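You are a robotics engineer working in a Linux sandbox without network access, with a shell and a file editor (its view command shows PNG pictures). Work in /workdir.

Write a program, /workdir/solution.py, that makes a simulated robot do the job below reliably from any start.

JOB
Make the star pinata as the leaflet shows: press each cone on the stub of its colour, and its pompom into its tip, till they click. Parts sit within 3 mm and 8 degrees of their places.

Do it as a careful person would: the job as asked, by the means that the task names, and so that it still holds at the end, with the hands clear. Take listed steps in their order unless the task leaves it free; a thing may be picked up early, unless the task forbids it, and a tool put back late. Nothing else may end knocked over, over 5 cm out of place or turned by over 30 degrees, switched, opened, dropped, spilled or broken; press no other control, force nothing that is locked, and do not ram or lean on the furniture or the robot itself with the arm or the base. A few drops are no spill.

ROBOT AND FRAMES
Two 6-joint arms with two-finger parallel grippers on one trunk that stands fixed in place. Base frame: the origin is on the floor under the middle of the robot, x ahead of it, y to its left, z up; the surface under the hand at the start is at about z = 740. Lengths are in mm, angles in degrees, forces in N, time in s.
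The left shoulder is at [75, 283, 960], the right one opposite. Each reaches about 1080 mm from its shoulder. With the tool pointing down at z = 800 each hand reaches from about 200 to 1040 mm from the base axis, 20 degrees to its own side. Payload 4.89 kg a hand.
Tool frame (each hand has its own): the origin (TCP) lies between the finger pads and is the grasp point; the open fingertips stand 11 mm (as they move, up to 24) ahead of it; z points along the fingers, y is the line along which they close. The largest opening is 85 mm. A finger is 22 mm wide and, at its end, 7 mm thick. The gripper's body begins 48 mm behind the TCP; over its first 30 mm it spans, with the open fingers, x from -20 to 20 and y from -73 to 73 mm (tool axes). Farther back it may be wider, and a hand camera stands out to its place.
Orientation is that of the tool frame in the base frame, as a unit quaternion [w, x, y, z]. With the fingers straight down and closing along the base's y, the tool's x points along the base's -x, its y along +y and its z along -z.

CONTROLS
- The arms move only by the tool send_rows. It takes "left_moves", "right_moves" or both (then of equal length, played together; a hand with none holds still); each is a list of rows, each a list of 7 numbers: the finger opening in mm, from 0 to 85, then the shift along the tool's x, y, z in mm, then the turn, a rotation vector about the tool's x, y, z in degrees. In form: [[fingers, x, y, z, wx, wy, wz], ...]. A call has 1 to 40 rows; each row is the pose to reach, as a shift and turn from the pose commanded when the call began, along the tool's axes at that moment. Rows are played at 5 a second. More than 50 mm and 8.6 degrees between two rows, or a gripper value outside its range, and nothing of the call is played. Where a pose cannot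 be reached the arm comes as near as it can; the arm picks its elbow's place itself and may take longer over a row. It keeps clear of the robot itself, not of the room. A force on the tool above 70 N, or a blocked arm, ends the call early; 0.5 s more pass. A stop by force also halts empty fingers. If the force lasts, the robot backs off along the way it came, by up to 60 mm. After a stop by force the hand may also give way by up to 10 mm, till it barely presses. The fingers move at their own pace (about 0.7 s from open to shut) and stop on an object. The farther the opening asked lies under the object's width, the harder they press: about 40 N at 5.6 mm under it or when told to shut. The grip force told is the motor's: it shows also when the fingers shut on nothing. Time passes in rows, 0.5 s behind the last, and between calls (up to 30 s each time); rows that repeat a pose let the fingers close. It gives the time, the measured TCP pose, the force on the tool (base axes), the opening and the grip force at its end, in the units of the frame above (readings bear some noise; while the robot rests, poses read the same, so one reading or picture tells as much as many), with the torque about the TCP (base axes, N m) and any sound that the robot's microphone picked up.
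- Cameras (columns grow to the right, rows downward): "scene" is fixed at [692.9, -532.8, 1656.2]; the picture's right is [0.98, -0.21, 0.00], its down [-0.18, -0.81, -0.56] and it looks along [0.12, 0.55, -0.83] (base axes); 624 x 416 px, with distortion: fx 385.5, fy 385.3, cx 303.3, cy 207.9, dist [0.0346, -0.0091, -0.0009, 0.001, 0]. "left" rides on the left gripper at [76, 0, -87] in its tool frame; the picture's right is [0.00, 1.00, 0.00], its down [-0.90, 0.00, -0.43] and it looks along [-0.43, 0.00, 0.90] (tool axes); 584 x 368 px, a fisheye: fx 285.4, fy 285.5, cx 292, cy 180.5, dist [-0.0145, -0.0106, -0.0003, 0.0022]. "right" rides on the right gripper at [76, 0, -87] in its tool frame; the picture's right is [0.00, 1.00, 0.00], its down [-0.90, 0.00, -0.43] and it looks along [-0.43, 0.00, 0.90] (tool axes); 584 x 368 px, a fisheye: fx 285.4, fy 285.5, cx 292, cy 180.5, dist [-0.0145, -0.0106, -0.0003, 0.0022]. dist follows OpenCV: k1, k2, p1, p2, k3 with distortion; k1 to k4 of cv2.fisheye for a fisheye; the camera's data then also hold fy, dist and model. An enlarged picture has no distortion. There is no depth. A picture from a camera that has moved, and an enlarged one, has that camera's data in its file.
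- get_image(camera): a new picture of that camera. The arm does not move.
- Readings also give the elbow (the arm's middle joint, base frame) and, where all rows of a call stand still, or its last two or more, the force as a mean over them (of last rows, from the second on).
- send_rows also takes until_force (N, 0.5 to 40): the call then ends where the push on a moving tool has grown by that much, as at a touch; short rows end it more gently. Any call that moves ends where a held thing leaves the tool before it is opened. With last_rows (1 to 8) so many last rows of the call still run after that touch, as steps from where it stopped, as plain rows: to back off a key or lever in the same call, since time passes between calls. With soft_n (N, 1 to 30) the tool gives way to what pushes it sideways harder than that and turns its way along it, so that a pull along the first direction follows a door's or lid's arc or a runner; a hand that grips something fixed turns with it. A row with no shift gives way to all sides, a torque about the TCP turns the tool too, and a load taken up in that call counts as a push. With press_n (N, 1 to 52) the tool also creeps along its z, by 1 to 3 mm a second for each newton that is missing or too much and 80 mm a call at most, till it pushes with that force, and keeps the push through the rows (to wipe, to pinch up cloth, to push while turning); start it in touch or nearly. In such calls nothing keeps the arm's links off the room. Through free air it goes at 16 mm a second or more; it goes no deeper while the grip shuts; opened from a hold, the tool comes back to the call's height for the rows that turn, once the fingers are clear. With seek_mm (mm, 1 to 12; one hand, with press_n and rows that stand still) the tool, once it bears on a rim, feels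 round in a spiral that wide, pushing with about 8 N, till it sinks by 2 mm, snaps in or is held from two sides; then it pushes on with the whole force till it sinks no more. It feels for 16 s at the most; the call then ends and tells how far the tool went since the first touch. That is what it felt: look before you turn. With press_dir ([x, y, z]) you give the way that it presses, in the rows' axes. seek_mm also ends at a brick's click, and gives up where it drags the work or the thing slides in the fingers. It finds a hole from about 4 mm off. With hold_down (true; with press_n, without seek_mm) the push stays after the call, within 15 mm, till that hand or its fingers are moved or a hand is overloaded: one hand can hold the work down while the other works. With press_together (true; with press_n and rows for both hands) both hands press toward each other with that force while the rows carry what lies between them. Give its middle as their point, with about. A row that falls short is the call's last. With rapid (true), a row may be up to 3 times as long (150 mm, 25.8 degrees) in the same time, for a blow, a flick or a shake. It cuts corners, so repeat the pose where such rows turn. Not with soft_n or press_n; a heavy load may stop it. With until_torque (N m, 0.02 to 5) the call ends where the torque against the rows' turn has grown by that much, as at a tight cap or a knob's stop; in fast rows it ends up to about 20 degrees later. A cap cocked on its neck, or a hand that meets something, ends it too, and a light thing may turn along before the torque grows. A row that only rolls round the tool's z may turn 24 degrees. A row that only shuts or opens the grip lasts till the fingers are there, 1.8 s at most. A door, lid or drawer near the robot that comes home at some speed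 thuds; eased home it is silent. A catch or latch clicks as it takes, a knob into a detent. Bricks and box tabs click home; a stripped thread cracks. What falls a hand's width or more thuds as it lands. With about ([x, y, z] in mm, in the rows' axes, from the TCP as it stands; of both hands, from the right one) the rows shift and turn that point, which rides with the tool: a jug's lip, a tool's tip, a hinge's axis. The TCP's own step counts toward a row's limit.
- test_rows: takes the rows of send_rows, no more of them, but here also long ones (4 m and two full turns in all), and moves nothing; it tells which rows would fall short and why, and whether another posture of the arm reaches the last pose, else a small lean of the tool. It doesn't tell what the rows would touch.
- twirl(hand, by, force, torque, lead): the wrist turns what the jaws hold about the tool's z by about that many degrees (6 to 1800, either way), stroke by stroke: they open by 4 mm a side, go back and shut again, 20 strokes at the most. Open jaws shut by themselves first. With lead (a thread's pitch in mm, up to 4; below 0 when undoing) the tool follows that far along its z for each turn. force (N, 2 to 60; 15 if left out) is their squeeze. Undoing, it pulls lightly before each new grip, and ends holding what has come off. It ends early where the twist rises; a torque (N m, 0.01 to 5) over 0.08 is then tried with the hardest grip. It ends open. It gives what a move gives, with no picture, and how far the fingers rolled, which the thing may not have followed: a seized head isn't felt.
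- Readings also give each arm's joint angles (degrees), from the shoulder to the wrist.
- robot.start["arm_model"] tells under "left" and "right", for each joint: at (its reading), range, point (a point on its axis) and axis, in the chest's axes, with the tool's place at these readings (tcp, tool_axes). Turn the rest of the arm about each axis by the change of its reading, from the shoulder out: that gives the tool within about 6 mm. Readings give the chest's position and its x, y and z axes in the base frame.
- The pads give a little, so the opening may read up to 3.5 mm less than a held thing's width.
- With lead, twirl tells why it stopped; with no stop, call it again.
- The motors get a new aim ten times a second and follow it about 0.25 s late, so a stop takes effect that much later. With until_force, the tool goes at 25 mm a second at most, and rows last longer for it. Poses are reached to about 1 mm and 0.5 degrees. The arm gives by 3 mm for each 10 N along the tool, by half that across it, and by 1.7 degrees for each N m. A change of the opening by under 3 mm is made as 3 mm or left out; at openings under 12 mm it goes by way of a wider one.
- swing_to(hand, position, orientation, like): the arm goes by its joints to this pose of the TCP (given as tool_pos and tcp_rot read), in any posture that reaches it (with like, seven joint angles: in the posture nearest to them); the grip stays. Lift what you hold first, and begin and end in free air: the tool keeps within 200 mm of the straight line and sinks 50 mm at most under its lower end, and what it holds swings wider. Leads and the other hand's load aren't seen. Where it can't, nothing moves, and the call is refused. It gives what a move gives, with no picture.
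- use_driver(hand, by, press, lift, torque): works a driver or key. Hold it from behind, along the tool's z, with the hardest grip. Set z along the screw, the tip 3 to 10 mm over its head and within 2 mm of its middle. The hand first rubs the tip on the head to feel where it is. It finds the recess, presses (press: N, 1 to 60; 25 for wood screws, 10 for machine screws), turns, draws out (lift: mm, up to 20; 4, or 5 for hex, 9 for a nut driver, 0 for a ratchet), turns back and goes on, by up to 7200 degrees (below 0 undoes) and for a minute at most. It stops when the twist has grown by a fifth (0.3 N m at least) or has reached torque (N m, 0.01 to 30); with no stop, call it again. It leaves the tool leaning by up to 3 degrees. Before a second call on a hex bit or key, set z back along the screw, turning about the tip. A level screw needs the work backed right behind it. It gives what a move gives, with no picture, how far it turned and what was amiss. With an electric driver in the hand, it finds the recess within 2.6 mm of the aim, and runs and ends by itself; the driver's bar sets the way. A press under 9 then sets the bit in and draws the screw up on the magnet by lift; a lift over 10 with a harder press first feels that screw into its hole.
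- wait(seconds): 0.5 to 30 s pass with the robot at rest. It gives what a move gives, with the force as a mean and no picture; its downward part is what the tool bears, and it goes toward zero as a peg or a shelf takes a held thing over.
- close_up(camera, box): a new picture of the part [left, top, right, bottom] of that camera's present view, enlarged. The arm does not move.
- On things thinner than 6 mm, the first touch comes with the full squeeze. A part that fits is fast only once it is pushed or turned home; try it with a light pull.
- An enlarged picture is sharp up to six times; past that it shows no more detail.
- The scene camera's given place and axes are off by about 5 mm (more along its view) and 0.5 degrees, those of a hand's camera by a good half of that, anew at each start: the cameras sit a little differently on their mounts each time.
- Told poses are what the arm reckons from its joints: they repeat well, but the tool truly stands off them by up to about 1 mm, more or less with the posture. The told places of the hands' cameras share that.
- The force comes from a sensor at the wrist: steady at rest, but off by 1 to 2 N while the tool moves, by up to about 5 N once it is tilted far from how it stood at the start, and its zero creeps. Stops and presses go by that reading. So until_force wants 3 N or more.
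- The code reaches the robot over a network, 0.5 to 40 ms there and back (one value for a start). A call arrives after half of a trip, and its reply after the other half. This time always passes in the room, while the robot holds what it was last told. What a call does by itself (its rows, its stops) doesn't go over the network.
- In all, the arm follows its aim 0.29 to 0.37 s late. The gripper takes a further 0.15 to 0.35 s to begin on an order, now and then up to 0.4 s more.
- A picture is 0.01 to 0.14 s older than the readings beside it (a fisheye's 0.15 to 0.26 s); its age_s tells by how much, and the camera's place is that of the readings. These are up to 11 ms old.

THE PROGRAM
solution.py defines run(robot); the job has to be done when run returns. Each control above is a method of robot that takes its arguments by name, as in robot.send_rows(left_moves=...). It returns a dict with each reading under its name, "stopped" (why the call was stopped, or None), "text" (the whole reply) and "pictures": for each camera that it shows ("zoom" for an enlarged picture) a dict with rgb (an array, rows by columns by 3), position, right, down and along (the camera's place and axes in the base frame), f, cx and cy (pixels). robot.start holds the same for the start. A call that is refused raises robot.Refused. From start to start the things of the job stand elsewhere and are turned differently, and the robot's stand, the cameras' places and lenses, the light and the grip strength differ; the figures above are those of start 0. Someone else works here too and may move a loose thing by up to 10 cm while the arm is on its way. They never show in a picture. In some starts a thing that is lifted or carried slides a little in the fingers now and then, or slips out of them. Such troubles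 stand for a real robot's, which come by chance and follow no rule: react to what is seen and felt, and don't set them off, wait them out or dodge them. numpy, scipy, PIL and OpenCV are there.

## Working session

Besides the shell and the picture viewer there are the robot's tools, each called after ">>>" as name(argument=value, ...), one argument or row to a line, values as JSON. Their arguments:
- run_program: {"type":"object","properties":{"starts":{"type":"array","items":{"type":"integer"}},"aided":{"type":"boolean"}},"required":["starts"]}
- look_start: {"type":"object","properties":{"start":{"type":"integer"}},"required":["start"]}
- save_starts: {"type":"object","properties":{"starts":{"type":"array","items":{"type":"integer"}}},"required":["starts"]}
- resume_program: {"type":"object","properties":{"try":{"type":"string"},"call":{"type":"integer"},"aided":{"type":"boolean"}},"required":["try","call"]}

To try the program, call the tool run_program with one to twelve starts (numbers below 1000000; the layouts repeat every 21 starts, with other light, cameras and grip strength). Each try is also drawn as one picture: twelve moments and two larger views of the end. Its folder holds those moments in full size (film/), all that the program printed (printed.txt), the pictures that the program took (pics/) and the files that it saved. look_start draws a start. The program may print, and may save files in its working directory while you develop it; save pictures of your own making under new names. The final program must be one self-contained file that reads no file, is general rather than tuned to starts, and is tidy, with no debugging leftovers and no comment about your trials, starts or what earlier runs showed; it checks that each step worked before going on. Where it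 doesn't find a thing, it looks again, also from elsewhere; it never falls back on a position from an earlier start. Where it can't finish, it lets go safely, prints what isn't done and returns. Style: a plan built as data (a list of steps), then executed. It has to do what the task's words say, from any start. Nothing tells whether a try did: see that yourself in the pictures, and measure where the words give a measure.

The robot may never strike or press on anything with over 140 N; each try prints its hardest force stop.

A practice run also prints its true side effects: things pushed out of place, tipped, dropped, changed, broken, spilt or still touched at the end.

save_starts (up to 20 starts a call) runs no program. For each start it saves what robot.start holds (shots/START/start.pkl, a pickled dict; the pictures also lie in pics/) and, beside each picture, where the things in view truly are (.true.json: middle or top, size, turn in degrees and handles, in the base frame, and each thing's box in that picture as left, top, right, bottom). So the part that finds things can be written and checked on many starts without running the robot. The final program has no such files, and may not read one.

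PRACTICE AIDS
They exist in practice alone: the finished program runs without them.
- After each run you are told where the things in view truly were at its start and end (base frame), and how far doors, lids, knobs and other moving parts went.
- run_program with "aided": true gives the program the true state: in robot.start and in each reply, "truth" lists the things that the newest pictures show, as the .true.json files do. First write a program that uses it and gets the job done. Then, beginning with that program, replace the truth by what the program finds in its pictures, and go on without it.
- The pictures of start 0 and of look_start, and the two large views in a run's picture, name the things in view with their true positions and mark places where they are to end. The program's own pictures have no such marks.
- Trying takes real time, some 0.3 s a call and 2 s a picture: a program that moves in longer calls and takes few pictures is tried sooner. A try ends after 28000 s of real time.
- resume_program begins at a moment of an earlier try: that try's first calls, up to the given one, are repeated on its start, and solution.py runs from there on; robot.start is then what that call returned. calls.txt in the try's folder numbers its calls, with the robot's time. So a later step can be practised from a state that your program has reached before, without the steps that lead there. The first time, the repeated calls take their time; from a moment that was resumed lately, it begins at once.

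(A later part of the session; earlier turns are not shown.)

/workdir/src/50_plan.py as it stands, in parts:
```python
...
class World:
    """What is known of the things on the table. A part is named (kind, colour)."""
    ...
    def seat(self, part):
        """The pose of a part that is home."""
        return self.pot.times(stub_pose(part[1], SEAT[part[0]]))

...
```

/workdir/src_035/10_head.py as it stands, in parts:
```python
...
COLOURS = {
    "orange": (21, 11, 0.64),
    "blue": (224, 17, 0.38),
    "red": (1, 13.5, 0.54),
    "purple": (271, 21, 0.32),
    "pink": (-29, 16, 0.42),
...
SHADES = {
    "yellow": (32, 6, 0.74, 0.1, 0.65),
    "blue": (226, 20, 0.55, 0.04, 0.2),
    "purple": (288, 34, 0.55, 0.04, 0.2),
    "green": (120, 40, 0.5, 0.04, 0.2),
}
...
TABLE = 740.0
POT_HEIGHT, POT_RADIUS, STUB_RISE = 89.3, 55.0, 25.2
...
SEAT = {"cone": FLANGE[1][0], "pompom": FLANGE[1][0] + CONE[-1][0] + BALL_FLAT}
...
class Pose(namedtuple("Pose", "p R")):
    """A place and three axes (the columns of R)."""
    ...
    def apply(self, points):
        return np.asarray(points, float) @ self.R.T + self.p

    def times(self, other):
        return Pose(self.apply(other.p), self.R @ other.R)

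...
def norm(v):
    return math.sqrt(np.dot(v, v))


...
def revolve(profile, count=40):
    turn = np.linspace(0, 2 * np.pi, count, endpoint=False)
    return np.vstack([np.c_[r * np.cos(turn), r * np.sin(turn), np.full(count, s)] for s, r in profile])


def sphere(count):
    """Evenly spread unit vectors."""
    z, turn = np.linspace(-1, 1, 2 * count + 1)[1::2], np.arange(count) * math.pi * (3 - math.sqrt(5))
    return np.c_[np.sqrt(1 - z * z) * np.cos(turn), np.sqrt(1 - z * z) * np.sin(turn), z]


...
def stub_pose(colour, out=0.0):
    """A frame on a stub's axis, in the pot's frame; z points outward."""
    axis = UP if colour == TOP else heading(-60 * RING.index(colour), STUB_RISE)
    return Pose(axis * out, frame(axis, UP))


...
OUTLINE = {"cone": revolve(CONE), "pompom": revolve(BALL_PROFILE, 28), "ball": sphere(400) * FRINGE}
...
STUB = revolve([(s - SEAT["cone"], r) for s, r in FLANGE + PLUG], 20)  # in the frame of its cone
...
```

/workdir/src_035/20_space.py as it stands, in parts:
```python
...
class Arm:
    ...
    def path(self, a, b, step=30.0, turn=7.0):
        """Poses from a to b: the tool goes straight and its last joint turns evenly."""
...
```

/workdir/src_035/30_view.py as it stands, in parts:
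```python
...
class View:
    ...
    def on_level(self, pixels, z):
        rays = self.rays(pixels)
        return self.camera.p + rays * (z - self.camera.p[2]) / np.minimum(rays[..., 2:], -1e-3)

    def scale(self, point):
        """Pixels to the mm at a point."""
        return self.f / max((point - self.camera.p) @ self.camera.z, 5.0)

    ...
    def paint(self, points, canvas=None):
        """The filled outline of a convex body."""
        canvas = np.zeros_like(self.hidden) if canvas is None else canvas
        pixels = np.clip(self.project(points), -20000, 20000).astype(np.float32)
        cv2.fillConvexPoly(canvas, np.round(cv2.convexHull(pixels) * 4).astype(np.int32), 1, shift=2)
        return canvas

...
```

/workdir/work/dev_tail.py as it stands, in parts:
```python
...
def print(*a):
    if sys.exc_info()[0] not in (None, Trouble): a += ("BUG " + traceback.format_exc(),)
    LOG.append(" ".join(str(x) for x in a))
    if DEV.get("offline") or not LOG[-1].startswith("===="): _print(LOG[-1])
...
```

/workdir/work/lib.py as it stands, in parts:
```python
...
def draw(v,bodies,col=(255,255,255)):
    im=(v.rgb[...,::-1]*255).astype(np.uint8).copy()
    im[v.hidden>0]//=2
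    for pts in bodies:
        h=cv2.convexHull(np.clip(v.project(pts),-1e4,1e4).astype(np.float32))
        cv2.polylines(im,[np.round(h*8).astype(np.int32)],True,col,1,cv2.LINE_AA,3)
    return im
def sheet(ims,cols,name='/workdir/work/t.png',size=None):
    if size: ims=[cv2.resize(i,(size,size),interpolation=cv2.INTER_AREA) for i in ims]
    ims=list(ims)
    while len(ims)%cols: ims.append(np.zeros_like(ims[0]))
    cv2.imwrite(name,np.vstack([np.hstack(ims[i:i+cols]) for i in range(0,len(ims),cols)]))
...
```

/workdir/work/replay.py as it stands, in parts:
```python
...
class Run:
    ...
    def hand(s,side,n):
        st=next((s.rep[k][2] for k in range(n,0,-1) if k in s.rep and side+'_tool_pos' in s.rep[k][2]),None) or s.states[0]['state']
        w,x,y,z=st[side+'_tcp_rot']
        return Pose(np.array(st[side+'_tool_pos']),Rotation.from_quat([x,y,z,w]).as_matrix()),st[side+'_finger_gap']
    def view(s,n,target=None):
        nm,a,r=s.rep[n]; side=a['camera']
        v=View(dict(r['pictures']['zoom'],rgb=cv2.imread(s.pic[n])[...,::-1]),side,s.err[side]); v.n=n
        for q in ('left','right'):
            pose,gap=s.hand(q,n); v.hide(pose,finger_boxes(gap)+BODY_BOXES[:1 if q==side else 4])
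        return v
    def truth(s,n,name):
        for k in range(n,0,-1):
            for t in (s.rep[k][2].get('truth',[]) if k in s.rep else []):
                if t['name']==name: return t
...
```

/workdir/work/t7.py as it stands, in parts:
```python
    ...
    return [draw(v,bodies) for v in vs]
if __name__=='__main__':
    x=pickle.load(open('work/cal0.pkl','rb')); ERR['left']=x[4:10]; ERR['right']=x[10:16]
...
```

```bash
cd /workdir && sed -n 1,330p src/40_find.py
```

```text
# ------------------------------------------------------------------ finding things

WORK_AREA = ((520.0, -760.0), (1120.0, 760.0))  # what the arms can reach of the table's level


def blobs(view, colour, level, least, most):
    """Middles, on the given level, of the colour's patches that measure least to most mm2."""
    _, _, stats, middles = cv2.connectedComponentsWithStats(view.mask[colour] * (view.hidden == 0).astype(np.uint8))
    for area, pixel in zip(stats[1:, cv2.CC_STAT_AREA], middles[1:]):
        point = view.on_level(pixel, level)
        inside = (point[:2] > WORK_AREA[0]).all() and (point[:2] < WORK_AREA[1]).all()
        if inside and least < area / view.scale(point) ** 2 < most:
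            yield pixel


def find_pot(views, fitted):
    """The pot's pose, from the colours of its stubs or cones; None if it isn't in the views."""
    height, out = TABLE + POT_HEIGHT, {colour: 100.0 if ("cone", colour) in fitted else 66.0 for colour in COLOURS}
    yaws = np.radians(np.arange(0, 360, 5.0))
    offsets = np.array(list(itertools.product(np.arange(-24, 25, 4.0), repeat=2)))
    best, best_score = None, 0.5
    for view in views:
        for pixel in blobs(view, TOP, height + out[TOP], 600, 9000):
            middles = np.c_[view.on_level(pixel, height + out[TOP])[:2] + offsets, np.full(len(offsets), height)]
            score, count = 0.0, 1.0
            for colour in COLOURS:
                for x, y, z in stub_pose(colour, out[colour]).apply(revolve([(0, 9.0)], 4)):
                    turned = np.c_[x * np.cos(yaws) - y * np.sin(yaws), x * np.sin(yaws) + y * np.cos(yaws), z + 0 * yaws]
                    for other in views:
                        pixels = other.project(middles[:, None] + turned)
                        shown = other.sample(other.hidden, pixels, 1) == 0
                        score, count = score + shown * other.sample(other.mask[colour], pixels), count + shown
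            score = score / np.maximum(count, 20)
            if score.max() > best_score:
                i, j = np.unravel_index(np.argmax(score), score.shape)
                best, best_score = pot_pose(*middles[i, :2], math.degrees(yaws[j])), score.max()
    if best is None:
        return None
    return slid(best, fit_outlines(views, [pot_pieces(fitted)], lambda x: [slid(best, x)], [8, 8, 8], (9, 5, 2.5, 1.2)))


def pot_likeness(view, pot, fitted):
    """How well a view shows the pot's nearer stubs or cones at this pose: 0 to 1."""
    scores = []
    for colour in COLOURS:
        seat = pot.times(stub_pose(colour, SEAT["cone"]))
        if seat.z @ unit(view.camera.p - pot.p) > 0.1:
            body, *seams = part_pieces("cone", colour) if ("cone", colour) in fitted else [Piece(STUB, colour)]
            scores.append(likeness([view], [Piece(np.vstack([body.points, STUB]), colour)] + seams, seat))
    scores = sorted(score for score in scores if score is not None)
    return float(np.mean(scores[len(scores) // 2:])) if scores else 0.0


def refit_pot(view, pot, fitted):
    """How like the pot a view is at the best pose near the given one, and that pose."""
    fits = []
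    for turn in (0, -8, 8):
        start = slid(upright(pot), [0, 0, turn])
        pose = slid(start, fit_outlines([view], [pot_pieces(fitted)], lambda x: [slid(start, x)], [5, 5, 5], (7, 3, 1.5)))
        fits.append((pot_likeness(view, pose, fitted), pose))
        if fits[-1][0] > 0.85:
            break
    return max(fits, key=lambda fit: fit[0])


def fit_cameras(views, pot):
    """The pot's pose and each hand camera's mounting error, from views of the bare pot."""
    def errors(x):
        return {"left": x[3:9], "right": x[9:]}

    def place(x):
        for view in views:
            view.correct(errors(x)[view.side])
        return [slid(pot, x)]

    x = fit_outlines(views, [pot_pieces([])], place, [10, 10, 10] + [4, 4, 4, 0.4, 0.4, 0.4] * 2, (8, 4, 2, 1, 1))
    return place(x)[0], errors(x)


def guesses(view, kind, colour):
    """Poses that a part may have if it makes one of the view's patches of its colour."""
    if kind == "pompom":
        for pixel in blobs(view, colour, TABLE + BALL_FLAT, 200, 1500):
            for lift in (0.0, BOARDS[kind][1]):
                yield Pose(view.on_level(pixel, TABLE + BALL_FLAT + lift), np.eye(3))
        return
    for pixel in blobs(view, colour, TABLE + 25, 500, 6000):
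        yield Pose(view.on_level(pixel, TABLE + 45) - 38 * UP, np.eye(3))
        for azimuth in range(0, 360, 15):
            yield Pose(view.on_level(pixel, TABLE + 21), frame(heading(azimuth, -7))).backed(48)


def rough_pieces(kind, colour):
    """What can be found of a part before its axis is known."""
    return part_pieces(kind if kind == "cone" else "ball", colour)


def refit(views, kind, colour, pose, reaches):
    """The pose near the given one at which a cone or a pompom's ball fits the pictures best."""
    rise = 6.0 if len(views) > 1 else 3.0 if kind == "cone" else 1.0
    lean = 1e-3 if kind == "pompom" else 1.5 if angle(pose.z, UP) < 8 else 10.0
    x = fit_outlines(views, [rough_pieces(kind, colour)], lambda x: [nudged(pose, x)], [6, 6, rise, lean, lean], reaches)
    return nudged(pose, x)


def find_part(views, kind, colour, prior=None):
    """The pose of a loose part and how like it the pictures are there (a pompom's axis stays open)."""
    def rated(poses):
        scores = [likeness(views, rough_pieces(kind, colour), pose) or 0.0 for pose in poses]
        return [(scores[i], poses[i]) for i in np.argsort(scores)[::-1] if scores[i] > 0.2]

    poses = [pose for view in views for pose in guesses(view, kind, colour)]
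    tries = [pose for _, pose in rated(poses)[:3]] + [pose for _, pose in rated([prior] if prior else [])]
    fits = rated([refit(views, kind, colour, pose, (9, 5, 2.5, 1.5)) for pose in tries])
    return fits[0] if fits else (0.0, None)


def fringe_lines(view, centre, colour):
    """Normals, line directions and weights of the slits and tiers seen on a pompom's ball."""
    scale = view.scale(centre)
    grey = cv2.GaussianBlur(np.log(view.rgb.max(2) + 0.03), (0, 0), max(0.6, 0.1 * scale))
    gx, gy = cv2.Scharr(grey, -1, 1, 0), cv2.Scharr(grey, -1, 0, 1)
    tensor = cv2.GaussianBlur(np.dstack([gx * gx - gy * gy, 2 * gx * gy, gx * gx + gy * gy]), (0, 0), max(0.8, 0.3 * scale))
    normals = DIRECTIONS[DIRECTIONS @ unit(view.camera.p - centre) > 0.42]
    points = centre + normals * (BALL + FRINGE) / 2
    shown = view.sees(points) & (view.sample(cv2.erode(view.mask[colour], np.ones((5, 5))), view.project(points)) > 0)
    if shown.sum() < 30:
        return np.zeros((0, 7))
    normals, pixels = normals[shown], view.project(points[shown])
    a, b, power = view.sample(tensor, pixels).T + 1e-9
    turn = 0.5 * np.arctan2(b, a)
    lines = np.cross(np.cross(view.rays(pixels), view.rays(pixels + np.c_[-np.sin(turn), np.cos(turn)])), normals)
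    weight = (a * a + b * b) / power ** 2 * np.minimum(np.sqrt(power / np.median(power)), 2)
    return np.c_[normals, lines / np.linalg.norm(lines, axis=1, keepdims=True), weight]


def fringe_score(axes, lines):
    """How well the fringe runs along the meridians and parallels about each axis (at most 1)."""
    u, v = axes @ lines[:, 3:6].T, axes @ np.cross(lines[:, :3], lines[:, 3:6]).T
    return (2 * ((u * u - v * v) / (u * u + v * v + 1e-3)) ** 2 - 1) @ lines[:, 6] / (lines[:, 6].sum() + 1e-9)


def peg_score(view, centre, colour, axes):
    """Evidence in one view for a peg that points against each of the axes."""
    spine = centre - axes[:, None] * np.linspace(BALL_FLAT + 1.5, PEG_END - 2.5, 9)[None, :, None]
    sight = spine - view.camera.p
    sight /= np.linalg.norm(sight, axis=2, keepdims=True)
    across = np.cross(sight, axes[:, None])
    breadth = np.linalg.norm(across, axis=2)
    across /= breadth[..., None] + 1e-9
    depth = ((spine - centre) * sight).sum(2)
    clear = np.linalg.norm(spine - centre - depth[..., None] * sight, axis=2) > FRINGE + 0.5
    shown = (clear | (depth < 0)) & (view.sample(view.hidden, view.project(spine), 1) == 0)
    grey = np.log(view.rgb + 0.04)
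    steps = []
    for side in (across, -across):
        inner, middle, outer, beyond = (view.sample(grey, view.project(spine + side * (PEG_RADIUS + out)))
                                        for out in (-1.6, -0.55, 0.55, 1.6))
        steps.append(np.linalg.norm(middle - outer, axis=2)
                     - 0.35 * np.linalg.norm(outer - beyond, axis=2) - 0.1 * np.linalg.norm(inner - middle, axis=2))
    first, second = np.clip(np.array(steps) / 0.2, 0, 1)
    tinted = view.sample(view.mask[colour], view.project(spine))
    evidence = np.where(clear, (0.3 * (first + second) + np.minimum(first, second) - 0.5) * breadth, 0.5) - 1.2 * tinted
    bare = shown & clear  # a peg is evenly shaded along its length
    streaks = np.linalg.norm(np.diff(view.sample(grey, view.project(spine)), axis=1), axis=2) * bare[:, 1:] * bare[:, :-1]
    return (evidence * shown).mean(1) - np.clip(streaks.max(1) - 0.15, 0, 0.3)


def find_axis(views, centre, colour, plausible):
    """A pompom's axis from its fringe and its peg; plausible(axes) rates axes beforehand."""
    lines, coarse = np.vstack([fringe_lines(view, centre, colour) for view in views]), DIRECTIONS[::2]

    def pegs(axes):
        return sum(peg_score(view, centre, colour, axes) for view in views)

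    rating = fringe_score(coarse, lines[::2]) + plausible(coarse)
    seeds = [coarse[np.argmax(rating + pegs(coarse))]]
    for _ in range(3):
        seeds.append(coarse[np.argmax(rating)])
        rating[coarse @ seeds[-1] > 0.93] = -np.inf
    fan = np.array([unit([x, y, 1]) for x, y in itertools.product(np.tan(np.radians(np.arange(-14, 14.1, 1.4))), repeat=2)])
    axes = np.vstack([fan @ frame(seed).T for seed in seeds])
    return axes[np.argmax(fringe_score(axes, lines) + plausible(axes) + pegs(axes))]


def resting_axes(centre):
    """Rates a resting pompom's axes: the peg can't reach into the table; mostly it lies on it or stands."""
    def plausible(axes):
        tip = centre[2] - PEG_END * axes[:, 2]
        return 0.15 * (np.abs(tip - TABLE - 2) < 3) - 2.0 * (tip < TABLE - 3) - 0.3 * (tip > centre[2] + 14)
    return plausible


def resting_pompom(views, colour, centre, ground):
    """The pose of a loose pompom whose ball has been found above the given level."""
    sight = unit(sum(unit(view.camera.p - centre) for view in views))
    grounded = centre[2] - BALL_FLAT - ground < 8
    centre = centre + grounded * sight * (ground + BALL_FLAT - centre[2]) / sight[2]
    pose = Pose(centre, frame(find_axis(views, centre, colour, resting_axes(centre))))
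    spread = [2, 2, 0.2 if grounded else 2, 4, 4]
    pose = nudged(pose, fit_outlines(views, [part_pieces("pompom", colour)], lambda x: [nudged(pose, x)], spread, (2, 1.5, 1)))
    return Pose(pose.p, np.eye(3)) if angle(pose.z, UP) < 12 else pose


def ball_score(view, centres, colour, by_hand=1.0):
    """How well a pompom's ball at each of the centres explains where a view shows its colour (at most 0).

    Colour that is missing where a hand may be counts with the given weight.
    """
    ring, score = revolve([(0, 1.0)], 36) @ frame(view.camera.p - centres[0]).T, 0.0
    for radius in (9.0, 11.0, 12.5, 15.8, 17.5, 19.5):
        pixels = view.project(centres[:, None] + radius * ring)
        tinted = view.sample(view.mask[colour], pixels) > 0
        wrong = ~tinted * np.where(view.sample(view.hands, pixels), by_hand, 1.0) if radius < BALL else tinted
        score -= (wrong * (view.sample(view.hidden, pixels, 1) == 0)).mean(1)
    return score


def slipped_pompom(views, colour, pose, tool):
    """A held pompom's rough pose: the own camera tells where it lies in the picture, the other one how deep."""
    own, other = views

    def plausible(axes):
        return 0.5 * (axes @ pose.z - 1) - 2.0 * (axes @ pose.z < 0.3)

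    sight, steps = frame(pose.p - own.camera.p), np.arange(-9, 9.1, 0.5)
    offsets = np.array(list(itertools.product(steps, steps, [0])))
    centres = pose.p + offsets @ sight.T
    score = ball_score(own, centres, colour) - (offsets ** 2).sum(1) / 2000 - ((centres - tool.p) @ tool.R[:, 1] / 5) ** 2
    centre = centres[score > score.max() - 0.03].mean(0)
    centres = centre + np.outer(steps, unit(centre - own.camera.p))
    rating = 2 * ball_score(other, centres, colour, 0.3) - (steps / 14) ** 2
    axis = find_axis([own], centre, colour, plausible)
    axes = np.array([spin(unit(cross(sight[:, 2], axis)) * turn) @ axis for turn in range(-30, 31, 2)])
    lines = np.vstack([fringe_lines(view, centres[np.argmax(rating)], colour) for view in views])
    score = rating[:, None] + [peg_score(other, each, colour, axes) for each in centres]
    score += fringe_score(axes, lines) + plausible(axes) + peg_score(own, centre, colour, axes)
    i, j = np.unravel_index(np.argmax(score), score.shape)
    return Pose(centres[i], spin(swing(pose.z, axes[j])) @ pose.R)


def slipped_cone(views, colour, pose, tool):
    """A held cone's rough pose: it may have slid or turned between the fingers."""
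    pads, options = tool.p + 12 * tool.z, []
    for turn, x, z in itertools.product(range(-32, 33, 8), (-7, 0, 7), (-7, 0, 7)):
        R = spin(tool.R[:, 1] * turn)
        slipped = Pose(pads + R @ (pose.p - pads) + tool.R @ [x, 0, z], R @ pose.R)
        score = likeness(views, part_pieces("cone", colour), slipped) or 0.0
        options.append((score - abs(turn) / 600 - math.hypot(x, z) / 300, slipped))
    return max(options, key=lambda option: option[0])[1]


def align(views, part, pose, pot, fitted):
    """The pot's pose behind a part. The arms don't quite agree on where things are: a second camera is set right."""
    first, *others = views
    eyes, beyond = [view.camera for view in others], first.without([pose.apply(OUTLINE[part[0]])])

    def place(x):
        for view, eye in zip(others, eyes):
            view.camera = eye.shifted(x[3:])
        return [slid(pot, x)]

    return place(fit_outlines([beyond, *others], [pot_pieces(fitted)], place, [4, 4, 3, 0.7, 0.7, 0.7], (4, 2, 1.2)))[0]


def fit_joint(views, part, pose, pot, fitted):
    """The poses of a part and of the pot that is to take it, from aligned pictures by one hand or by each."""
    eyes, (body, *marks) = [view.camera for view in views], part_pieces(*part)

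    def place(x):
        for view, eye in zip(views[1:], eyes[1:]):
            view.camera = eye.shifted(x[12:])
        moved = nudged(pose, x)
        return [moved, Pose(pot.p + x[5:8], spin(x[8:11]) @ pot.R), Pose(moved.p, moved.R * (1 + x[11]))]

    size, reaches = (1e-4, (7, 4, 2, 1.2)) if part[0] == "cone" else (0.05, (2, 1.5, 1, 1))  # a fringe has no sure size
    spread = [4, 4, 4, 6, 6] + [4, 4, 1, 1, 1, 3] + [size] + [0.7] * 3
    return place(fit_outlines(views, [marks, pot_pieces(fitted), [body]], place, spread, reaches))[:2]


def find_held(views, part, pose, tool, pot, fitted):
    """The poses of a part that is held before its joint and of the pot; None unless both hands' pictures show them."""
    kind, colour = part
    pot, taker = align(views, part, pose, pot, fitted), stub_pose(colour, SEAT["cone"]).apply(TAKER[kind])
    apart = [view.without([pot.apply(taker)]) for view in views]
    spike, best, best_score = [piece for piece in pot_pieces(fitted) if piece.colour == colour], None, 0.55
    slipped = (slipped_cone if kind == "cone" else slipped_pompom)(apart, colour, pose, tool)
    for rough in [pose] * (kind == "cone") + [slipped]:
        copies = [copy.copy(view) for view in views]
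        poses = fit_joint(copies, part, rough, pot, fitted)
        scores = [likeness([view], part_pieces(*part), poses[0]) or 0.0 for view in copies]
        if kind == "pompom":  # from the side a finger hides the ball, but the peg has to show
            scores[1] = copies[1].sees(poses[0].apply(PEG[:40])).mean()
        beyond = [view.without([poses[0].apply(OUTLINE[kind])]) for view in copies]
        met = max(likeness([view], [Piece(taker, colour)] + spike, poses[1]) or 0.0 for view in beyond)
        if met > 0.7 and min(scores) > 0.38 and np.mean(scores) > best_score:
            best, best_score = poses, np.mean(scores)
    return best


def top_view(view, low, high, level, step):
    """The pixels of a level grid (rows along x, columns along y) and which of them are in sight."""
    x, y = np.meshgrid(np.arange(low[0], high[0], step), np.arange(low[1], high[1], step), indexing="ij")
    pixels = view.project(np.dstack([x, y, np.full_like(x, level)]))
    return pixels, view.sample(view.hidden, pixels, 1) == 0


def find_board(views, kind, near):
    """The pose of a board's top about a place: it is a little yellower than the table and has sharp edges."""
    (side, thickness), step = BOARDS[kind], 2.0
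    low, level = near[:2] - 290, TABLE + thickness
    tint, sharp, count = 0.0, 0.0, 1e-3
    for view in views:
        pixels, shown = top_view(view, low, low + 580, level, step)
        wood = shown & (view.sample(cv2.erode(view.mask["wood"], np.ones((3, 3))), pixels) > 0)
        if wood.sum() < 2000:
            continue
        red, green, blue = cv2.split(cv2.GaussianBlur(view.sample(view.rgb, pixels), (0, 0), 0.7))
        yellow = (green - blue) / np.maximum(red - blue, 0.02)
        grey = np.log(green + 0.03)
        detail = grey - cv2.GaussianBlur(grey, (0, 0), 1.5)
        slopes = np.dstack([cv2.Sobel(detail, -1, 0, 1), cv2.Sobel(detail, -1, 1, 0)])
        tint = tint + wood * np.clip((yellow - np.median(yellow[wood])) / 0.1, -0.6, 1.2)
        sharp = sharp + wood[..., None] * slopes / 0.12
        count = count + wood
    if np.ndim(count) == 0:
        return None
    tint, sharp = tint / count, sharp / count[..., None]
```

```bash
cd /workdir && cat > work/t61.py <<'EOF'
exec(open('/workdir/work/replay.py').read())
R=Run('037_start58'); ims=[]
pose=Pose(np.array([875.3,274.8,749.]),np.eye(3))
for n in (215,217,218):
    v=R.view(n); ims.append(draw(v,[pose.apply(OUTLINE['cone'])]))
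for n in (215,217,218):
    v=R.view(n); im=draw(v,[]); im[v.mask['purple']>0]=(0,255,0); ims.append(im)
sheet(ims,3,size=450)
v=R.view(217); sh=v.paint(pose.apply(OUTLINE['cone']))>0
hsv=cv2.cvtColor(cv2.GaussianBlur(v.rgb,(0,0),.8),cv2.COLOR_RGB2HSV)[sh&(v.hidden==0)]
print(np.percentile(hsv,[5,25,50,75,95],axis=0).round(2))
EOF
python work/t61.py
```

```text
[[ 22.7    0.25   0.22]
 [281.35   0.49   0.24]
 [298.57   0.54   0.28]
 [304.14   0.57   0.39]
 [319.18   0.63   0.55]]
```

View /workdir/work/t.png

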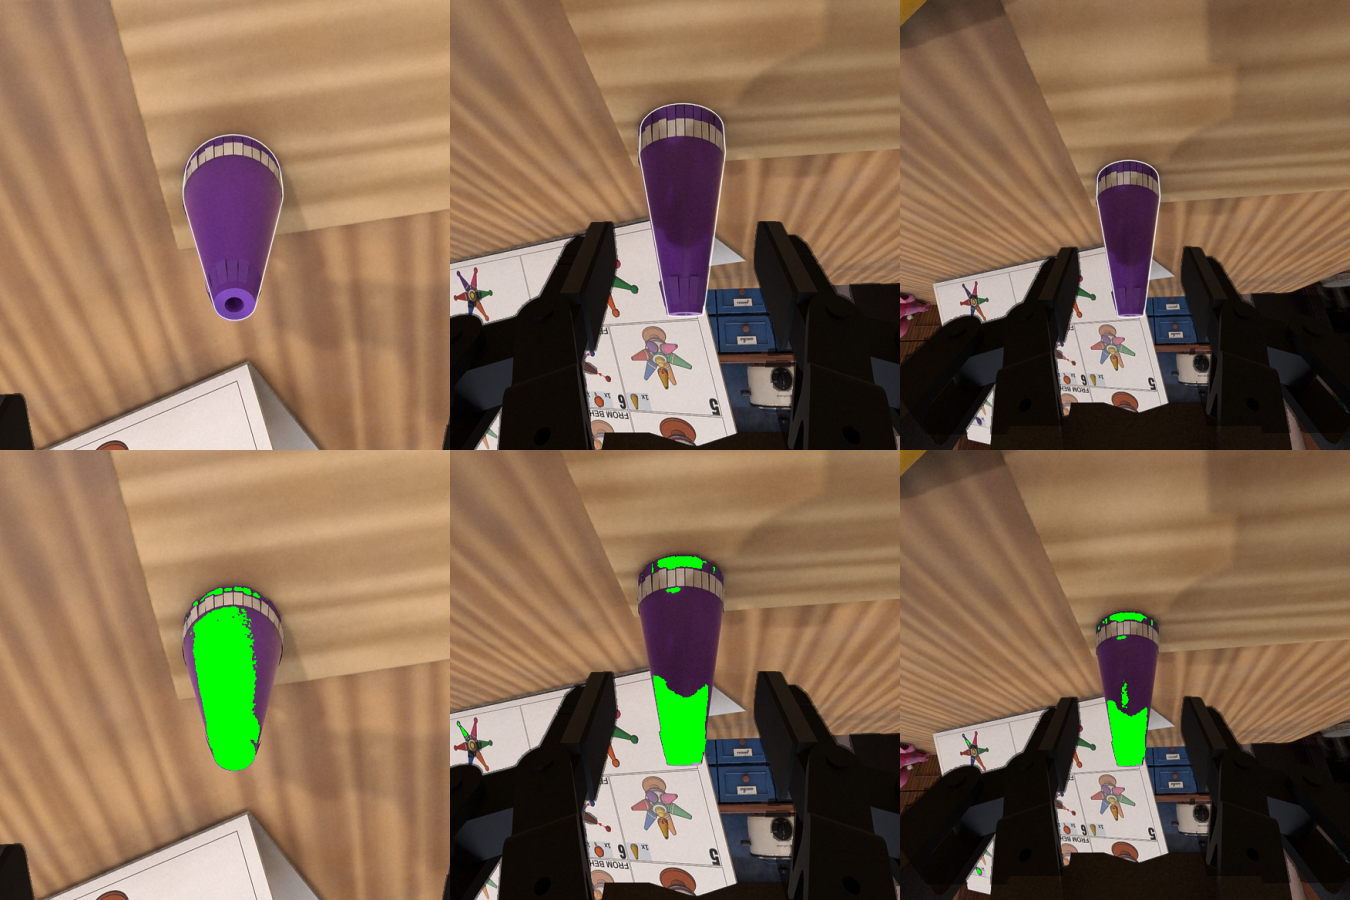

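```bash
cd /workdir && ls -d runs/03*/ | while read d; do [ -f $d/notes.pkl ] && echo -n "$(basename $d):$(ls $d/pics/*.png 2>/dev/null | wc -l) "; done; echo; df -h /workdir | tail -1
cat > work/colours.py <<'EOF'
exec(open('/workdir/work/replay.py').read())
cv2.setNumThreads(1)
rng=np.random.default_rng(0); NAMES=list(COLOURS)
for name in sys.argv[1:]:
    if os.path.exists(f'/workdir/work/col/{name}.pkl'): continue
    R=Run(name); notes={n:w for k,n,w in R.notes if k=='world'}; out=[]; back=[]
    st=R.states[-1]['world']
    for n in sorted(R.pic):
        k=next((k for k in (n+1,n+2) if k in notes),None)
        if k is None or notes[k]['pot'] is None or n<26: continue
        w=notes[k]; v=R.view(n); W=World(); W.pot,W.fitted=w['pot'],w['fitted']
        rgb=cv2.GaussianBlur(v.rgb,(0,0),.8)
        items=[(p,'loose',q) for p,q in w['loose'].items()]+[(p,'fitted',W.seat(p)) for p in W.fitted]
        for side,L in w['loads'].items():
            if L: items.append((L[0],'held',R.hand(side,n)[0].times(L[1])))
        bodies=[(p,how,q,q.apply(OUTLINE['cone' if p[0]=='cone' else 'ball'])) for p,how,q in items]
        bodies+=[(('stub',c),'fitted',W.pot,W.pot.times(stub_pose(c,SEAT['cone'])).apply(STUB)) for c in COLOURS if ('cone',c) not in W.fitted]
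        bodies.append((('pot',None),'',W.pot,W.pot.apply(sphere(100)*POT_RADIUS)))
        bodies=[b for b in bodies if ((b[3]-v.camera.p)@v.camera.z).min()>20]
        bodies.sort(key=lambda b:norm(b[3].mean(0)-v.camera.p))
        cover=v.hands.copy(); 
        for p,how,q,pts in bodies:
            m=v.paint(pts); s=v.scale(pts.mean(0))
            if not m.any(): continue
            e=max(1,round(1.5*s)); K=np.ones((2*e+1,2*e+1),np.uint8)
            ins=cv2.erode(m,K)>cover
            cover=cover|cv2.dilate(m,K)
            if p[0]=='pot': continue
            if p[0]=='cone': ins&=v.paint(q.apply(revolve([(0,23.),(21,22.)])))==0
            if p[0]!='stub':
                t=R.truth(n,f'{p[1]} {p[0]}')
                if t is None or norm(np.array(t['centre'])-(q.p+q.z*(45.9 if p[0]=='cone' else -7)))>(5 if p[0]=='cone' else 14): continue
            idx=np.argwhere(ins)
            if len(idx)<150: continue
            idx=idx[rng.choice(len(idx),120)]
            out.append((n,v.side,p,how,float(s),(rgb[idx[:,0],idx[:,1]]*255).round().astype(np.uint8)))
        idx=np.argwhere(cv2.dilate(cover,np.ones((15,15)))==0)
        if len(idx)>1000:
            idx=idx[rng.choice(len(idx),600)]; P=v.on_level(idx[:,::-1],TABLE)
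            on=np.array([cv2.pointPolygonTest(st['table'],(float(x),float(y)),False)>0 and x<1000 for x,y,_ in P])
            back.append((n,v.side,on,(rgb[idx[:,0],idx[:,1]]*255).round().astype(np.uint8)))
    pickle.dump((out,back),open(f'/workdir/work/col/{name}.pkl','wb')); print(name,len(out),flush=True)
EOF
mkdir -p work/col; L=$(ls -d runs/03[1-7]*/ | while read d; do [ -f $d/notes.pkl ] && [ $(ls $d/pics | wc -l) -gt 50 ] && basename $d; done); echo $L | wc -w; time (echo $L | xargs -n 3 -P 2 timeout 560 python work/colours.py 2>&1 | tail -5)
```

```text
031_start1:121 031_start10:216 031_start11:195 031_start12:294 031_start2:194 031_start3:114 031_start4:102 031_start5:141 031_start6:304 031_start7:93 031_start8:215 031_start9:95 032_start0:169 032_start1:176 032_start13:173 032_start14:178 032_start15:188 032_start16:192 032_start17:53 032_start18:221 032_start3:166 032_start4:162 032_start6:173 032_start7:189 033_start21:192 033_start23:170 033_start26:106 033_start28:176 033_start29:170 033_start30:170 033_start31:186 033_start32:162 033_start33:165 033_start35:170 033_start38:31 033_start40:43 034_start22:168 034_start24:168 034_start25:177 034_start27:176 034_start34:164 034_start36:187 034_start37:185 034_start39:186 034_start44:186 034_start47:202 034_start59:238 034_start61:186 037_start43:161 037_start45:176 037_start46:172 037_start48:175 037_start49:204 037_start55:187 037_start57:173 037_start58:114 037_start60:187 037_start65:241 037_start68:212 037_start82:170 
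/dev/vda        252G  8.1G   74G  10% /
60
037_start58 612
037_start65 1096
037_start60 848
037_start68 960
037_start82 739
real	6m28.419s
user	10m13.947s
sys	0m18.482s
```

```bash
cd /workdir && cat > work/col2.py <<'EOF'
import pickle,glob,os,numpy as np,cv2
def wrap(d): return (d+180)%360-180
COL=["orange","blue","red","purple","pink","green","yellow"]
def hsv(px): return cv2.cvtColor(px.reshape(-1,1,3).astype(np.float32)/255,cv2.COLOR_RGB2HSV).reshape(px.shape)
def load():
    meta=[];px=[];bm=[];bp=[];bon=[]
    for f in sorted(glob.glob('/workdir/work/col/*.pkl')):
        o,b=pickle.load(open(f,'rb')); name=os.path.basename(f)[:-4]
        for n,side,p,how,s,v in o: meta.append((name,n,side,p[0],p[1],how,s)); px.append(v)
        for n,side,on,v in b: bm.append((name,n,side)); bp.append(v); bon.append(on)
    return np.array(meta),hsv(np.array(px)),np.array(bm),hsv(np.array(bp)),np.array(bon)
def masks(H,COLOURS,SHADES):
    hue,sat,val=np.moveaxis(H,-1,0)
    m={c:(np.abs(wrap(hue-h))<w)&(sat>l)&(val>0.1) for c,(h,w,l) in COLOURS.items()}
    for c,(h,w,l,d,li) in SHADES.items(): m[c]|=(np.abs(hue-h)<w)&(sat>l)&(val>d)&(val<li)
    return m
EOF
cat > work/col3.py <<'EOF'
exec(open('/workdir/work/col2.py').read()); exec(open('/workdir/src/10_head.py').read())
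import matplotlib; matplotlib.use('Agg'); import matplotlib.pyplot as plt
M,H,BM,B,ON=load(); m=masks(H,COLOURS,SHADES)
for c in COL:
    for kind in ('cone','pompom','stub'):
        s=(M[:,4]==c)&(M[:,3]==kind); r=m[c][s].mean(1)
        runs=[(m[c][s&(M[:,0]==q)].mean(),q) for q in sorted(set(M[s,0]))]; runs.sort()
        print(c,kind,s.sum(),'recall %.3f'%r.mean(),'views<.5: %.3f <.7: %.3f'%((r<.5).mean(),(r<.7).mean()),[(q[2:].replace('start',''),round(x,2)) for x,q in runs[:3]])
fig,ax=plt.subplots(2,1,figsize=(16,10))
for a,ch in zip(ax,(1,2)):
    im=np.ones((100,360,3))
    tint=dict(orange=(1,.5,0),blue=(0,0,1),red=(1,0,0),purple=(.5,0,.8),pink=(1,.3,.8),green=(0,.6,0),yellow=(.8,.8,0))
    hb=np.histogram2d(B[ON][:,ch],(B[ON][:,0]-90)%360+90,bins=(100,360),range=((0,1),(90,450)))[0]
    a.contour(np.arange(90,450),np.arange(100)/100,cv2.GaussianBlur(hb,(0,0),1)/ON.sum()*1e4,[.03,.3,3],colors='k',linewidths=.7)
    for c in COL:
        p=H[M[:,4]==c].reshape(-1,3); h=np.histogram2d(p[:,ch],(p[:,0]-90)%360+90,bins=(100,360),range=((0,1),(90,450)))[0]
        a.contour(np.arange(90,450),np.arange(100)/100,cv2.GaussianBlur(h,(0,0),1)/len(p)*1e4,[.3,1.5,8],colors=[tint[c]],linewidths=[.5,1,1.5])
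        if ch==1:
            h0,w,l=COLOURS[c]; h0=(h0-90)%360+90; a.add_patch(plt.Rectangle((h0-w,l),2*w,1-l,fill=False,ls='--',color=tint[c]))
plt.tight_layout(); plt.savefig('/workdir/work/t.png',dpi=90)
EOF
python work/col3.py
```

```text
Traceback (most recent call last):
  File "/workdir/work/col3.py", line 2, in <module>
    import matplotlib; matplotlib.use('Agg'); import matplotlib.pyplot as plt
    ^^^^^^^^^^^^^^^^^
ModuleNotFoundError: No module named 'matplotlib'
```

```bash
cd /workdir && cat > work/col3.py <<'EOF'
exec(open('/workdir/work/col2.py').read()); exec(open('/workdir/src/10_head.py').read())
M,H,BM,B,ON=load(); m=masks(H,COLOURS,SHADES)
for c in COL:
    for kind in ('cone','pompom','stub'):
        s=(M[:,4]==c)&(M[:,3]==kind); r=m[c][s].mean(1)
        runs=[(m[c][s&(M[:,0]==q)].mean(),q) for q in sorted(set(M[s,0]))]; runs.sort()
        print(c,kind,s.sum(),'recall %.3f'%r.mean(),'views<.5: %.3f <.7: %.3f'%((r<.5).mean(),(r<.7).mean()),[(str(q)[1:].replace('start',''),round(float(x),2)) for x,q in runs[:3]])
print('false on table',{c:round(float(x[ON].mean()*100),3) for c,x in masks(B,COLOURS,SHADES).items()})
tint=dict(orange=(0,128,255),blue=(255,0,0),red=(0,0,255),purple=(200,0,128),pink=(200,80,255),green=(0,150,0),yellow=(0,200,200))
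ims=[]
for ch in (1,2):
    im=np.full((400,1440,3),255,np.uint8)
    def cont(p,col):
        h=np.histogram2d(p[:,ch],(p[:,0]-90)%360+90,bins=(100,360),range=((0,1),(90,450)))[0]
        h=cv2.resize(cv2.GaussianBlur(h,(0,0),1)/len(p)*1e4,(1440,400))[::-1]
        for lv,t in ((.3,1),(1.5,1),(8,2)): cv2.drawContours(im,cv2.findContours((h>lv).astype(np.uint8),cv2.RETR_LIST,cv2.CHAIN_APPROX_NONE)[0],-1,col,t)
    for x in range(90,450,15): cv2.line(im,((x-90)*4,0),((x-90)*4,400),(225,225,225)); cv2.putText(im,str(x%360),((x-90)*4,395),0,.4,(0,0,0))
    for y in range(1,10): cv2.line(im,(0,y*40),(1440,y*40),(225,225,225)); cv2.putText(im,'%.1f'%(1-y/10),(0,y*40),0,.4,(0,0,0))
    cont(B[ON],(0,0,0))
    for c in COL:
        cont(H[M[:,4]==c].reshape(-1,3),tint[c])
        if ch==1:
            h0,w,l=COLOURS[c]; h0=(h0-90)%360; cv2.rectangle(im,(int((h0-w)*4),0),(int((h0+w)*4),int(400-400*l)),tint[c],1)
    ims.append(im)
cv2.imwrite('/workdir/work/t.png',np.vstack(ims))
EOF
python work/col3.py
```

```text
orange cone 3379 recall 0.861 views<.5: 0.034 <.7: 0.110 [('37_60', 0.74), ('32_15', 0.75), ('37_45', 0.77)]
orange pompom 1970 recall 0.905 views<.5: 0.065 <.7: 0.080 [('33_26', 0.71), ('34_39', 0.77), ('37_43', 0.78)]
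orange stub 618 recall 0.944 views<.5: 0.018 <.7: 0.028 [('34_25', 0.73), ('31_11', 0.78), ('34_34', 0.79)]
blue cone 3082 recall 0.951 views<.5: 0.025 <.7: 0.030 [('33_29', 0.9), ('34_24', 0.9), ('37_48', 0.9)]
blue pompom 2071 recall 0.877 views<.5: 0.091 <.7: 0.116 [('33_26', 0.53), ('31_5', 0.67), ('37_48', 0.71)]
blue stub 1002 recall 0.918 views<.5: 0.051 <.7: 0.064 [('31_11', 0.78), ('32_1', 0.8), ('34_25', 0.81)]
red cone 3208 recall 0.916 views<.5: 0.026 <.7: 0.034 [('31_3', 0.83), ('37_45', 0.85), ('34_25', 0.85)]
red pompom 2236 recall 0.924 views<.5: 0.057 <.7: 0.067 [('33_26', 0.74), ('37_58', 0.78), ('34_25', 0.82)]
red stub 1409 recall 0.882 views<.5: 0.086 <.7: 0.098 [('34_25', 0.77), ('31_12', 0.77), ('34_39', 0.78)]
purple cone 3594 recall 0.929 views<.5: 0.026 <.7: 0.056 [('37_58', 0.74), ('34_39', 0.82), ('37_48', 0.87)]
purple pompom 1726 recall 0.854 views<.5: 0.076 <.7: 0.144 [('37_48', 0.63), ('31_1', 0.66), ('37_43', 0.72)]
purple stub 1703 recall 0.830 views<.5: 0.128 <.7: 0.137 [('31_1', 0.7), ('34_25', 0.71), ('33_23', 0.72)]
pink cone 2830 recall 0.950 views<.5: 0.017 <.7: 0.029 [('33_28', 0.88), ('37_82', 0.9), ('32_6', 0.9)]
pink pompom 1706 recall 0.874 views<.5: 0.067 <.7: 0.115 [('34_36', 0.69), ('33_31', 0.75), ('37_48', 0.76)]
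pink stub 2022 recall 0.881 views<.5: 0.095 <.7: 0.108 [('31_1', 0.75), ('33_31', 0.78), ('31_12', 0.79)]
green cone 3065 recall 0.937 views<.5: 0.035 <.7: 0.044 [('37_82', 0.87), ('37_60', 0.9), ('31_3', 0.9)]
green pompom 1728 recall 0.885 views<.5: 0.073 <.7: 0.117 [('32_16', 0.71), ('34_37', 0.73), ('37_58', 0.74)]
green stub 1254 recall 0.914 views<.5: 0.068 <.7: 0.077 [('32_14', 0.74), ('32_15', 0.75), ('32_1', 0.76)]
yellow cone 3425 recall 0.949 views<.5: 0.014 <.7: 0.032 [('33_40', 0.84), ('37_82', 0.85), ('34_39', 0.88)]
yellow pompom 2052 recall 0.920 views<.5: 0.052 <.7: 0.066 [('37_82', 0.63), ('34_61', 0.72), ('33_26', 0.73)]
yellow stub 2863 recall 0.855 views<.5: 0.136 <.7: 0.143 [('34_25', 0.74), ('31_1', 0.75), ('37_43', 0.75)]
false on table {'orange': 0.366, 'blue': 0.004, 'red': 0.165, 'purple': 0.009, 'pink': 0.026, 'green': 0.003, 'yellow': 0.043}
```

View /workdir/work/t.png

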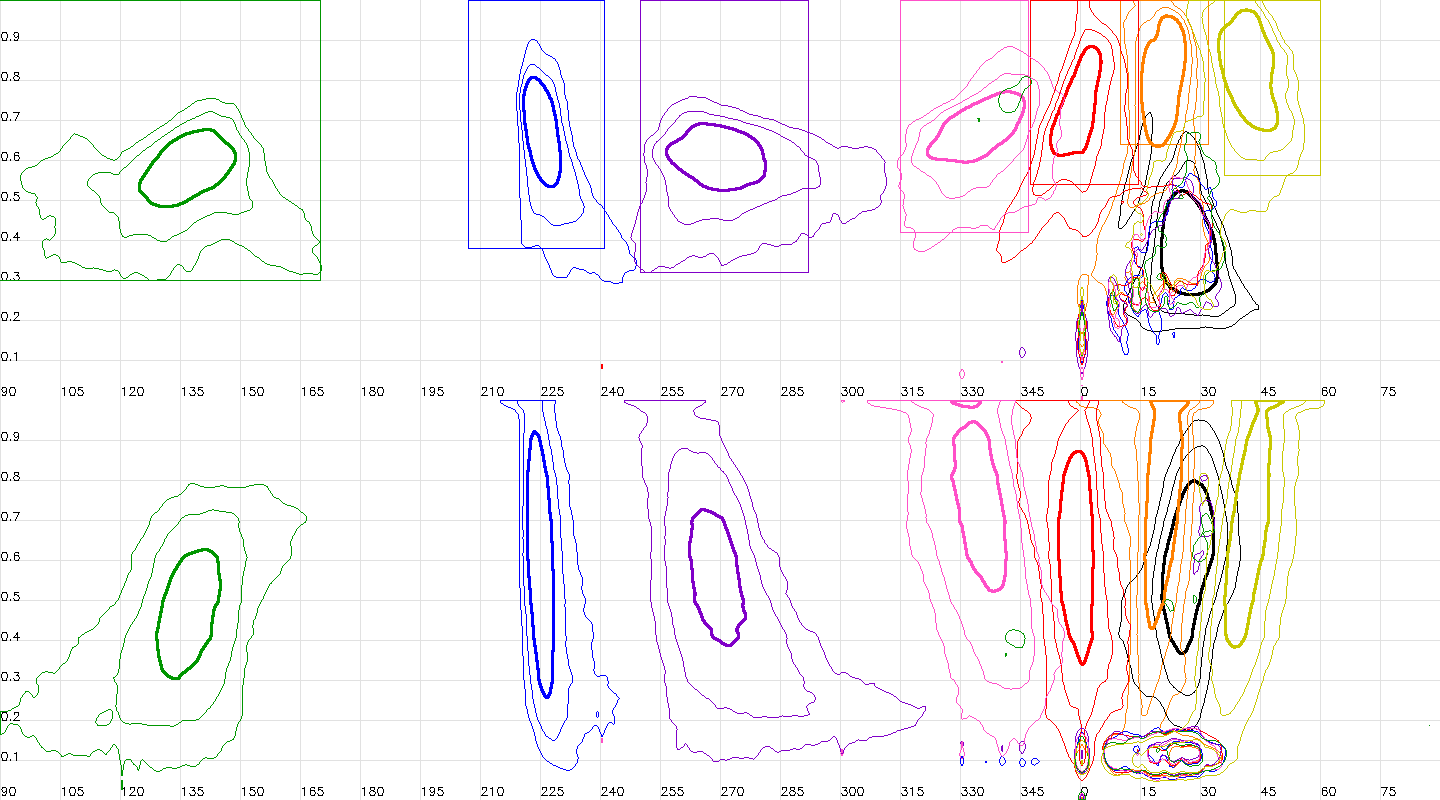

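```bash
cd /workdir && cat > work/col4.py <<'EOF'
exec(open('/workdir/work/col2.py').read()); exec(open('/workdir/src/10_head.py').read())
M,H,BM,B,ON=load()
def masks2(H,RANGES):
    hue,sat,val=np.moveaxis(H,-1,0); m={c:np.zeros(hue.shape,bool) for c in COL}
    for c,h,w,l,d,li in RANGES: m[c]|=(np.abs(wrap(hue-h))<w)&(sat>l)&(val>d)&(val<li)
    return m
OLD=[(c,*v,.1,2) for c,v in COLOURS.items()]+[(c,*v) for c,v in SHADES.items()]
GEN=dict(orange=(21,16,.5),blue=(228,30,.25),red=(0,22,.35),purple=(285,45,.25),pink=(335,30,.3),green=(124,60,.2),yellow=(42,22,.5))
gen=masks2(H,[(c,*v,.05,2) for c,v in GEN.items()])
def report(R,only=COL):
    m=masks2(H,R); mb=masks2(B,R)
    for c in only:
        own=(M[:,4]==c); ok=own&(gen[c].mean(1)>.8); r=m[c][ok].mean(1)
        conf={o:round(float(m[c][(M[:,4]==o)&(gen[o].mean(1)>.8)].mean()*100),1) for o in COL if o!=c}
        big={o:int((m[c][(M[:,4]==o)&(gen[o].mean(1)>.8)].mean(1)>.4).sum()) for o in COL if o!=c}
        print(f'{c:7s} n {ok.sum()} recall {r.mean():.3f} <.4:{(r<.4).sum()} <.55:{(r<.55).sum()} <.7:{(r<.7).sum()} | table {mb[c][ON].mean()*100:.3f}% views>3%:{((mb[c]&ON).sum(1)>0.03*ON.sum(1)+2).sum()} off {mb[c][~ON].mean()*100:.2f}% |',{k:(v,big[k]) for k,v in conf.items() if v>.15})
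    return m
def worst(m,c,k=10):
    ok=np.flatnonzero((M[:,4]==c)&(gen[c].mean(1)>.8)); r=m[c][ok].mean(1)
    for i in ok[np.argsort(r)[:k]]:
        miss=H[i][~m[c][i]&gen[c][i]]; print('   ',*M[i][:6],'%.2f'%m[c][i].mean(),'miss hsv',np.round(wrap(np.median(wrap(miss[:,0]-GEN[c][0]))+GEN[c][0])%360),np.median(miss[:,1:],0).round(2))
if __name__=='__main__' and len(__import__('sys').argv)==1:
    m=report(OLD)
    for c in COL: print(c); worst(m,c,8)
EOF
python work/col4.py
```

```text
orange  n 5577 recall 0.922 <.4:18 <.55:29 <.7:183 | table 0.366% views>3%:228 off 1.42% | {'red': (0.3, 2), 'yellow': (0.8, 18)}
blue    n 5733 recall 0.971 <.4:3 <.55:5 <.7:13 | table 0.004% views>3%:5 off 1.05% | {}
red     n 6483 recall 0.954 <.4:16 <.55:23 <.7:47 | table 0.165% views>3%:101 off 8.83% | {'orange': (1.3, 3), 'pink': (1.9, 34)}
purple  n 6477 recall 0.938 <.4:44 <.55:87 <.7:187 | table 0.009% views>3%:10 off 0.21% | {}
pink    n 6156 recall 0.955 <.4:18 <.55:50 <.7:114 | table 0.026% views>3%:29 off 2.44% | {'red': (0.5, 1), 'purple': (0.5, 10)}
green   n 5542 recall 0.975 <.4:0 <.55:0 <.7:10 | table 0.003% views>3%:4 off 0.18% | {}
yellow  n 7707 recall 0.970 <.4:43 <.55:47 <.7:75 | table 0.043% views>3%:26 off 0.45% | {}
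orange
    031_start5 269 left pompom orange loose 0.00 miss hsv 25.0 [0.6  0.08]
    031_start5 232 left pompom orange loose 0.00 miss hsv 24.0 [0.63 0.07]
    031_start5 135 left pompom orange loose 0.00 miss hsv 25.0 [0.55 0.08]
    034_start36 216 left cone orange fitted 0.00 miss hsv 30.0 [0.54 0.11]
    037_start58 162 left pompom orange loose 0.00 miss hsv 32.0 [0.64 0.09]
    037_start43 104 left pompom orange loose 0.00 miss hsv 28.0 [0.64 0.09]
    031_start5 171 left pompom orange loose 0.03 miss hsv 25.0 [0.6  0.08]
    037_start48 216 left cone orange fitted 0.10 miss hsv 26.0 [0.6  0.14]
blue
    033_start29 323 right cone blue fitted 0.04 miss hsv 246.0 [0.4  0.19]
    033_start29 320 right cone blue fitted 0.17 miss hsv 249.0 [0.4  0.18]
    037_start48 327 right cone blue fitted 0.36 miss hsv 245.0 [0.37 0.25]
    032_start18 445 right cone blue fitted 0.42 miss hsv 245.0 [0.41 0.23]
    031_start6 286 left cone blue fitted 0.52 miss hsv 236.0 [0.32 0.61]
    032_start6 318 right cone blue fitted 0.57 miss hsv 249.0 [0.37 0.22]
    032_start4 307 right cone blue fitted 0.58 miss hsv 247.0 [0.36 0.25]
    032_start18 441 right cone blue fitted 0.62 miss hsv 245.0 [0.41 0.24]
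red
    037_start82 285 left pompom red loose 0.00 miss hsv 19.0 [0.39 0.42]
    034_start24 246 left cone red fitted 0.00 miss hsv 15.0 [0.37 0.12]
    034_start39 62 left stub red fitted 0.00 miss hsv 17.0 [0.44 0.13]
    037_start48 285 left cone red fitted 0.00 miss hsv 341.0 [0.58 0.23]
    031_start5 101 left pompom red loose 0.00 miss hsv 18.0 [0.4  0.09]
    034_start22 131 right pompom red loose 0.00 miss hsv 17.0 [0.41 0.14]
    037_start48 281 left cone red fitted 0.05 miss hsv 3.0 [0.46 0.91]
    034_start39 77 left pompom red loose 0.07 miss hsv 17.0 [0.47 0.12]
purple
    032_start18 257 left cone purple fitted 0.00 miss hsv 307.0 [0.6  0.23]
    032_start13 249 left cone purple fitted 0.00 miss hsv 307.0 [0.56 0.29]
    034_start34 248 left cone purple fitted 0.00 miss hsv 298.0 [0.61 0.23]
    037_start68 411 right cone purple fitted 0.00 miss hsv 302.0 [0.48 0.25]
    031_start3 238 left cone purple fitted 0.00 miss hsv 304.0 [0.61 0.22]
    037_start68 415 right cone purple fitted 0.02 miss hsv 306.0 [0.46 0.26]
    034_start22 256 left cone purple fitted 0.03 miss hsv 302.0 [0.56 0.27]
    032_start18 254 left cone purple fitted 0.10 miss hsv 302.0 [0.59 0.24]
pink
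    034_start24 415 right pompom pink loose 0.07 miss hsv 349.0 [0.7  0.43]
    034_start47 297 left cone pink fitted 0.23 miss hsv 352.0 [0.78 0.4 ]
    037_start82 431 right pompom pink loose 0.23 miss hsv 350.0 [0.78 0.2 ]
    034_start39 303 left cone pink fitted 0.24 miss hsv 349.0 [0.77 0.4 ]
    032_start15 508 left pompom pink held 0.26 miss hsv 350.0 [0.79 0.43]
    032_start6 286 left cone pink fitted 0.28 miss hsv 352.0 [0.75 0.34]
    033_start28 483 left pompom pink held 0.28 miss hsv 349.0 [0.79 0.33]
    032_start7 555 right cone pink fitted 0.32 miss hsv 351.0 [0.73 0.35]
green
    037_start60 214 right cone green fitted 0.65 miss hsv 176.0 [0.36 0.89]
    033_start33 144 right pompom green loose 0.66 miss hsv 86.0 [0.27 0.28]
    032_start15 38 right stub green fitted 0.67 miss hsv 84.0 [0.23 0.49]
    034_start59 239 right cone green fitted 0.67 miss hsv 172.0 [0.28 0.85]
    033_start35 221 right cone green fitted 0.68 miss hsv 179.0 [0.43 0.54]
    031_start3 225 right cone green fitted 0.68 miss hsv 179.0 [0.42 0.73]
    034_start25 36 left pompom green loose 0.68 miss hsv 87.0 [0.23 0.31]
    032_start3 250 right cone green fitted 0.68 miss hsv 178.0 [0.45 0.64]
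yellow
    034_start36 72 left pompom yellow loose 0.00 miss hsv 28.0 [0.53 0.12]
    034_start36 61 left stub yellow fitted 0.00 miss hsv 30.0 [0.59 0.11]
    034_start36 57 left stub yellow fitted 0.00 miss hsv 26.0 [0.57 0.11]
    034_start36 242 left stub yellow fitted 0.00 miss hsv 28.0 [0.58 0.11]
    032_start15 107 left pompom yellow loose 0.00 miss hsv 26.0 [0.58 0.11]
    037_start43 141 left pompom yellow loose 0.00 miss hsv 28.0 [0.67 0.08]
    037_start43 215 left pompom yellow loose 0.00 miss hsv 28.0 [0.64 0.09]
    032_start16 162 left pompom yellow loose 0.00 miss hsv 28.0 [0.64 0.08]
```

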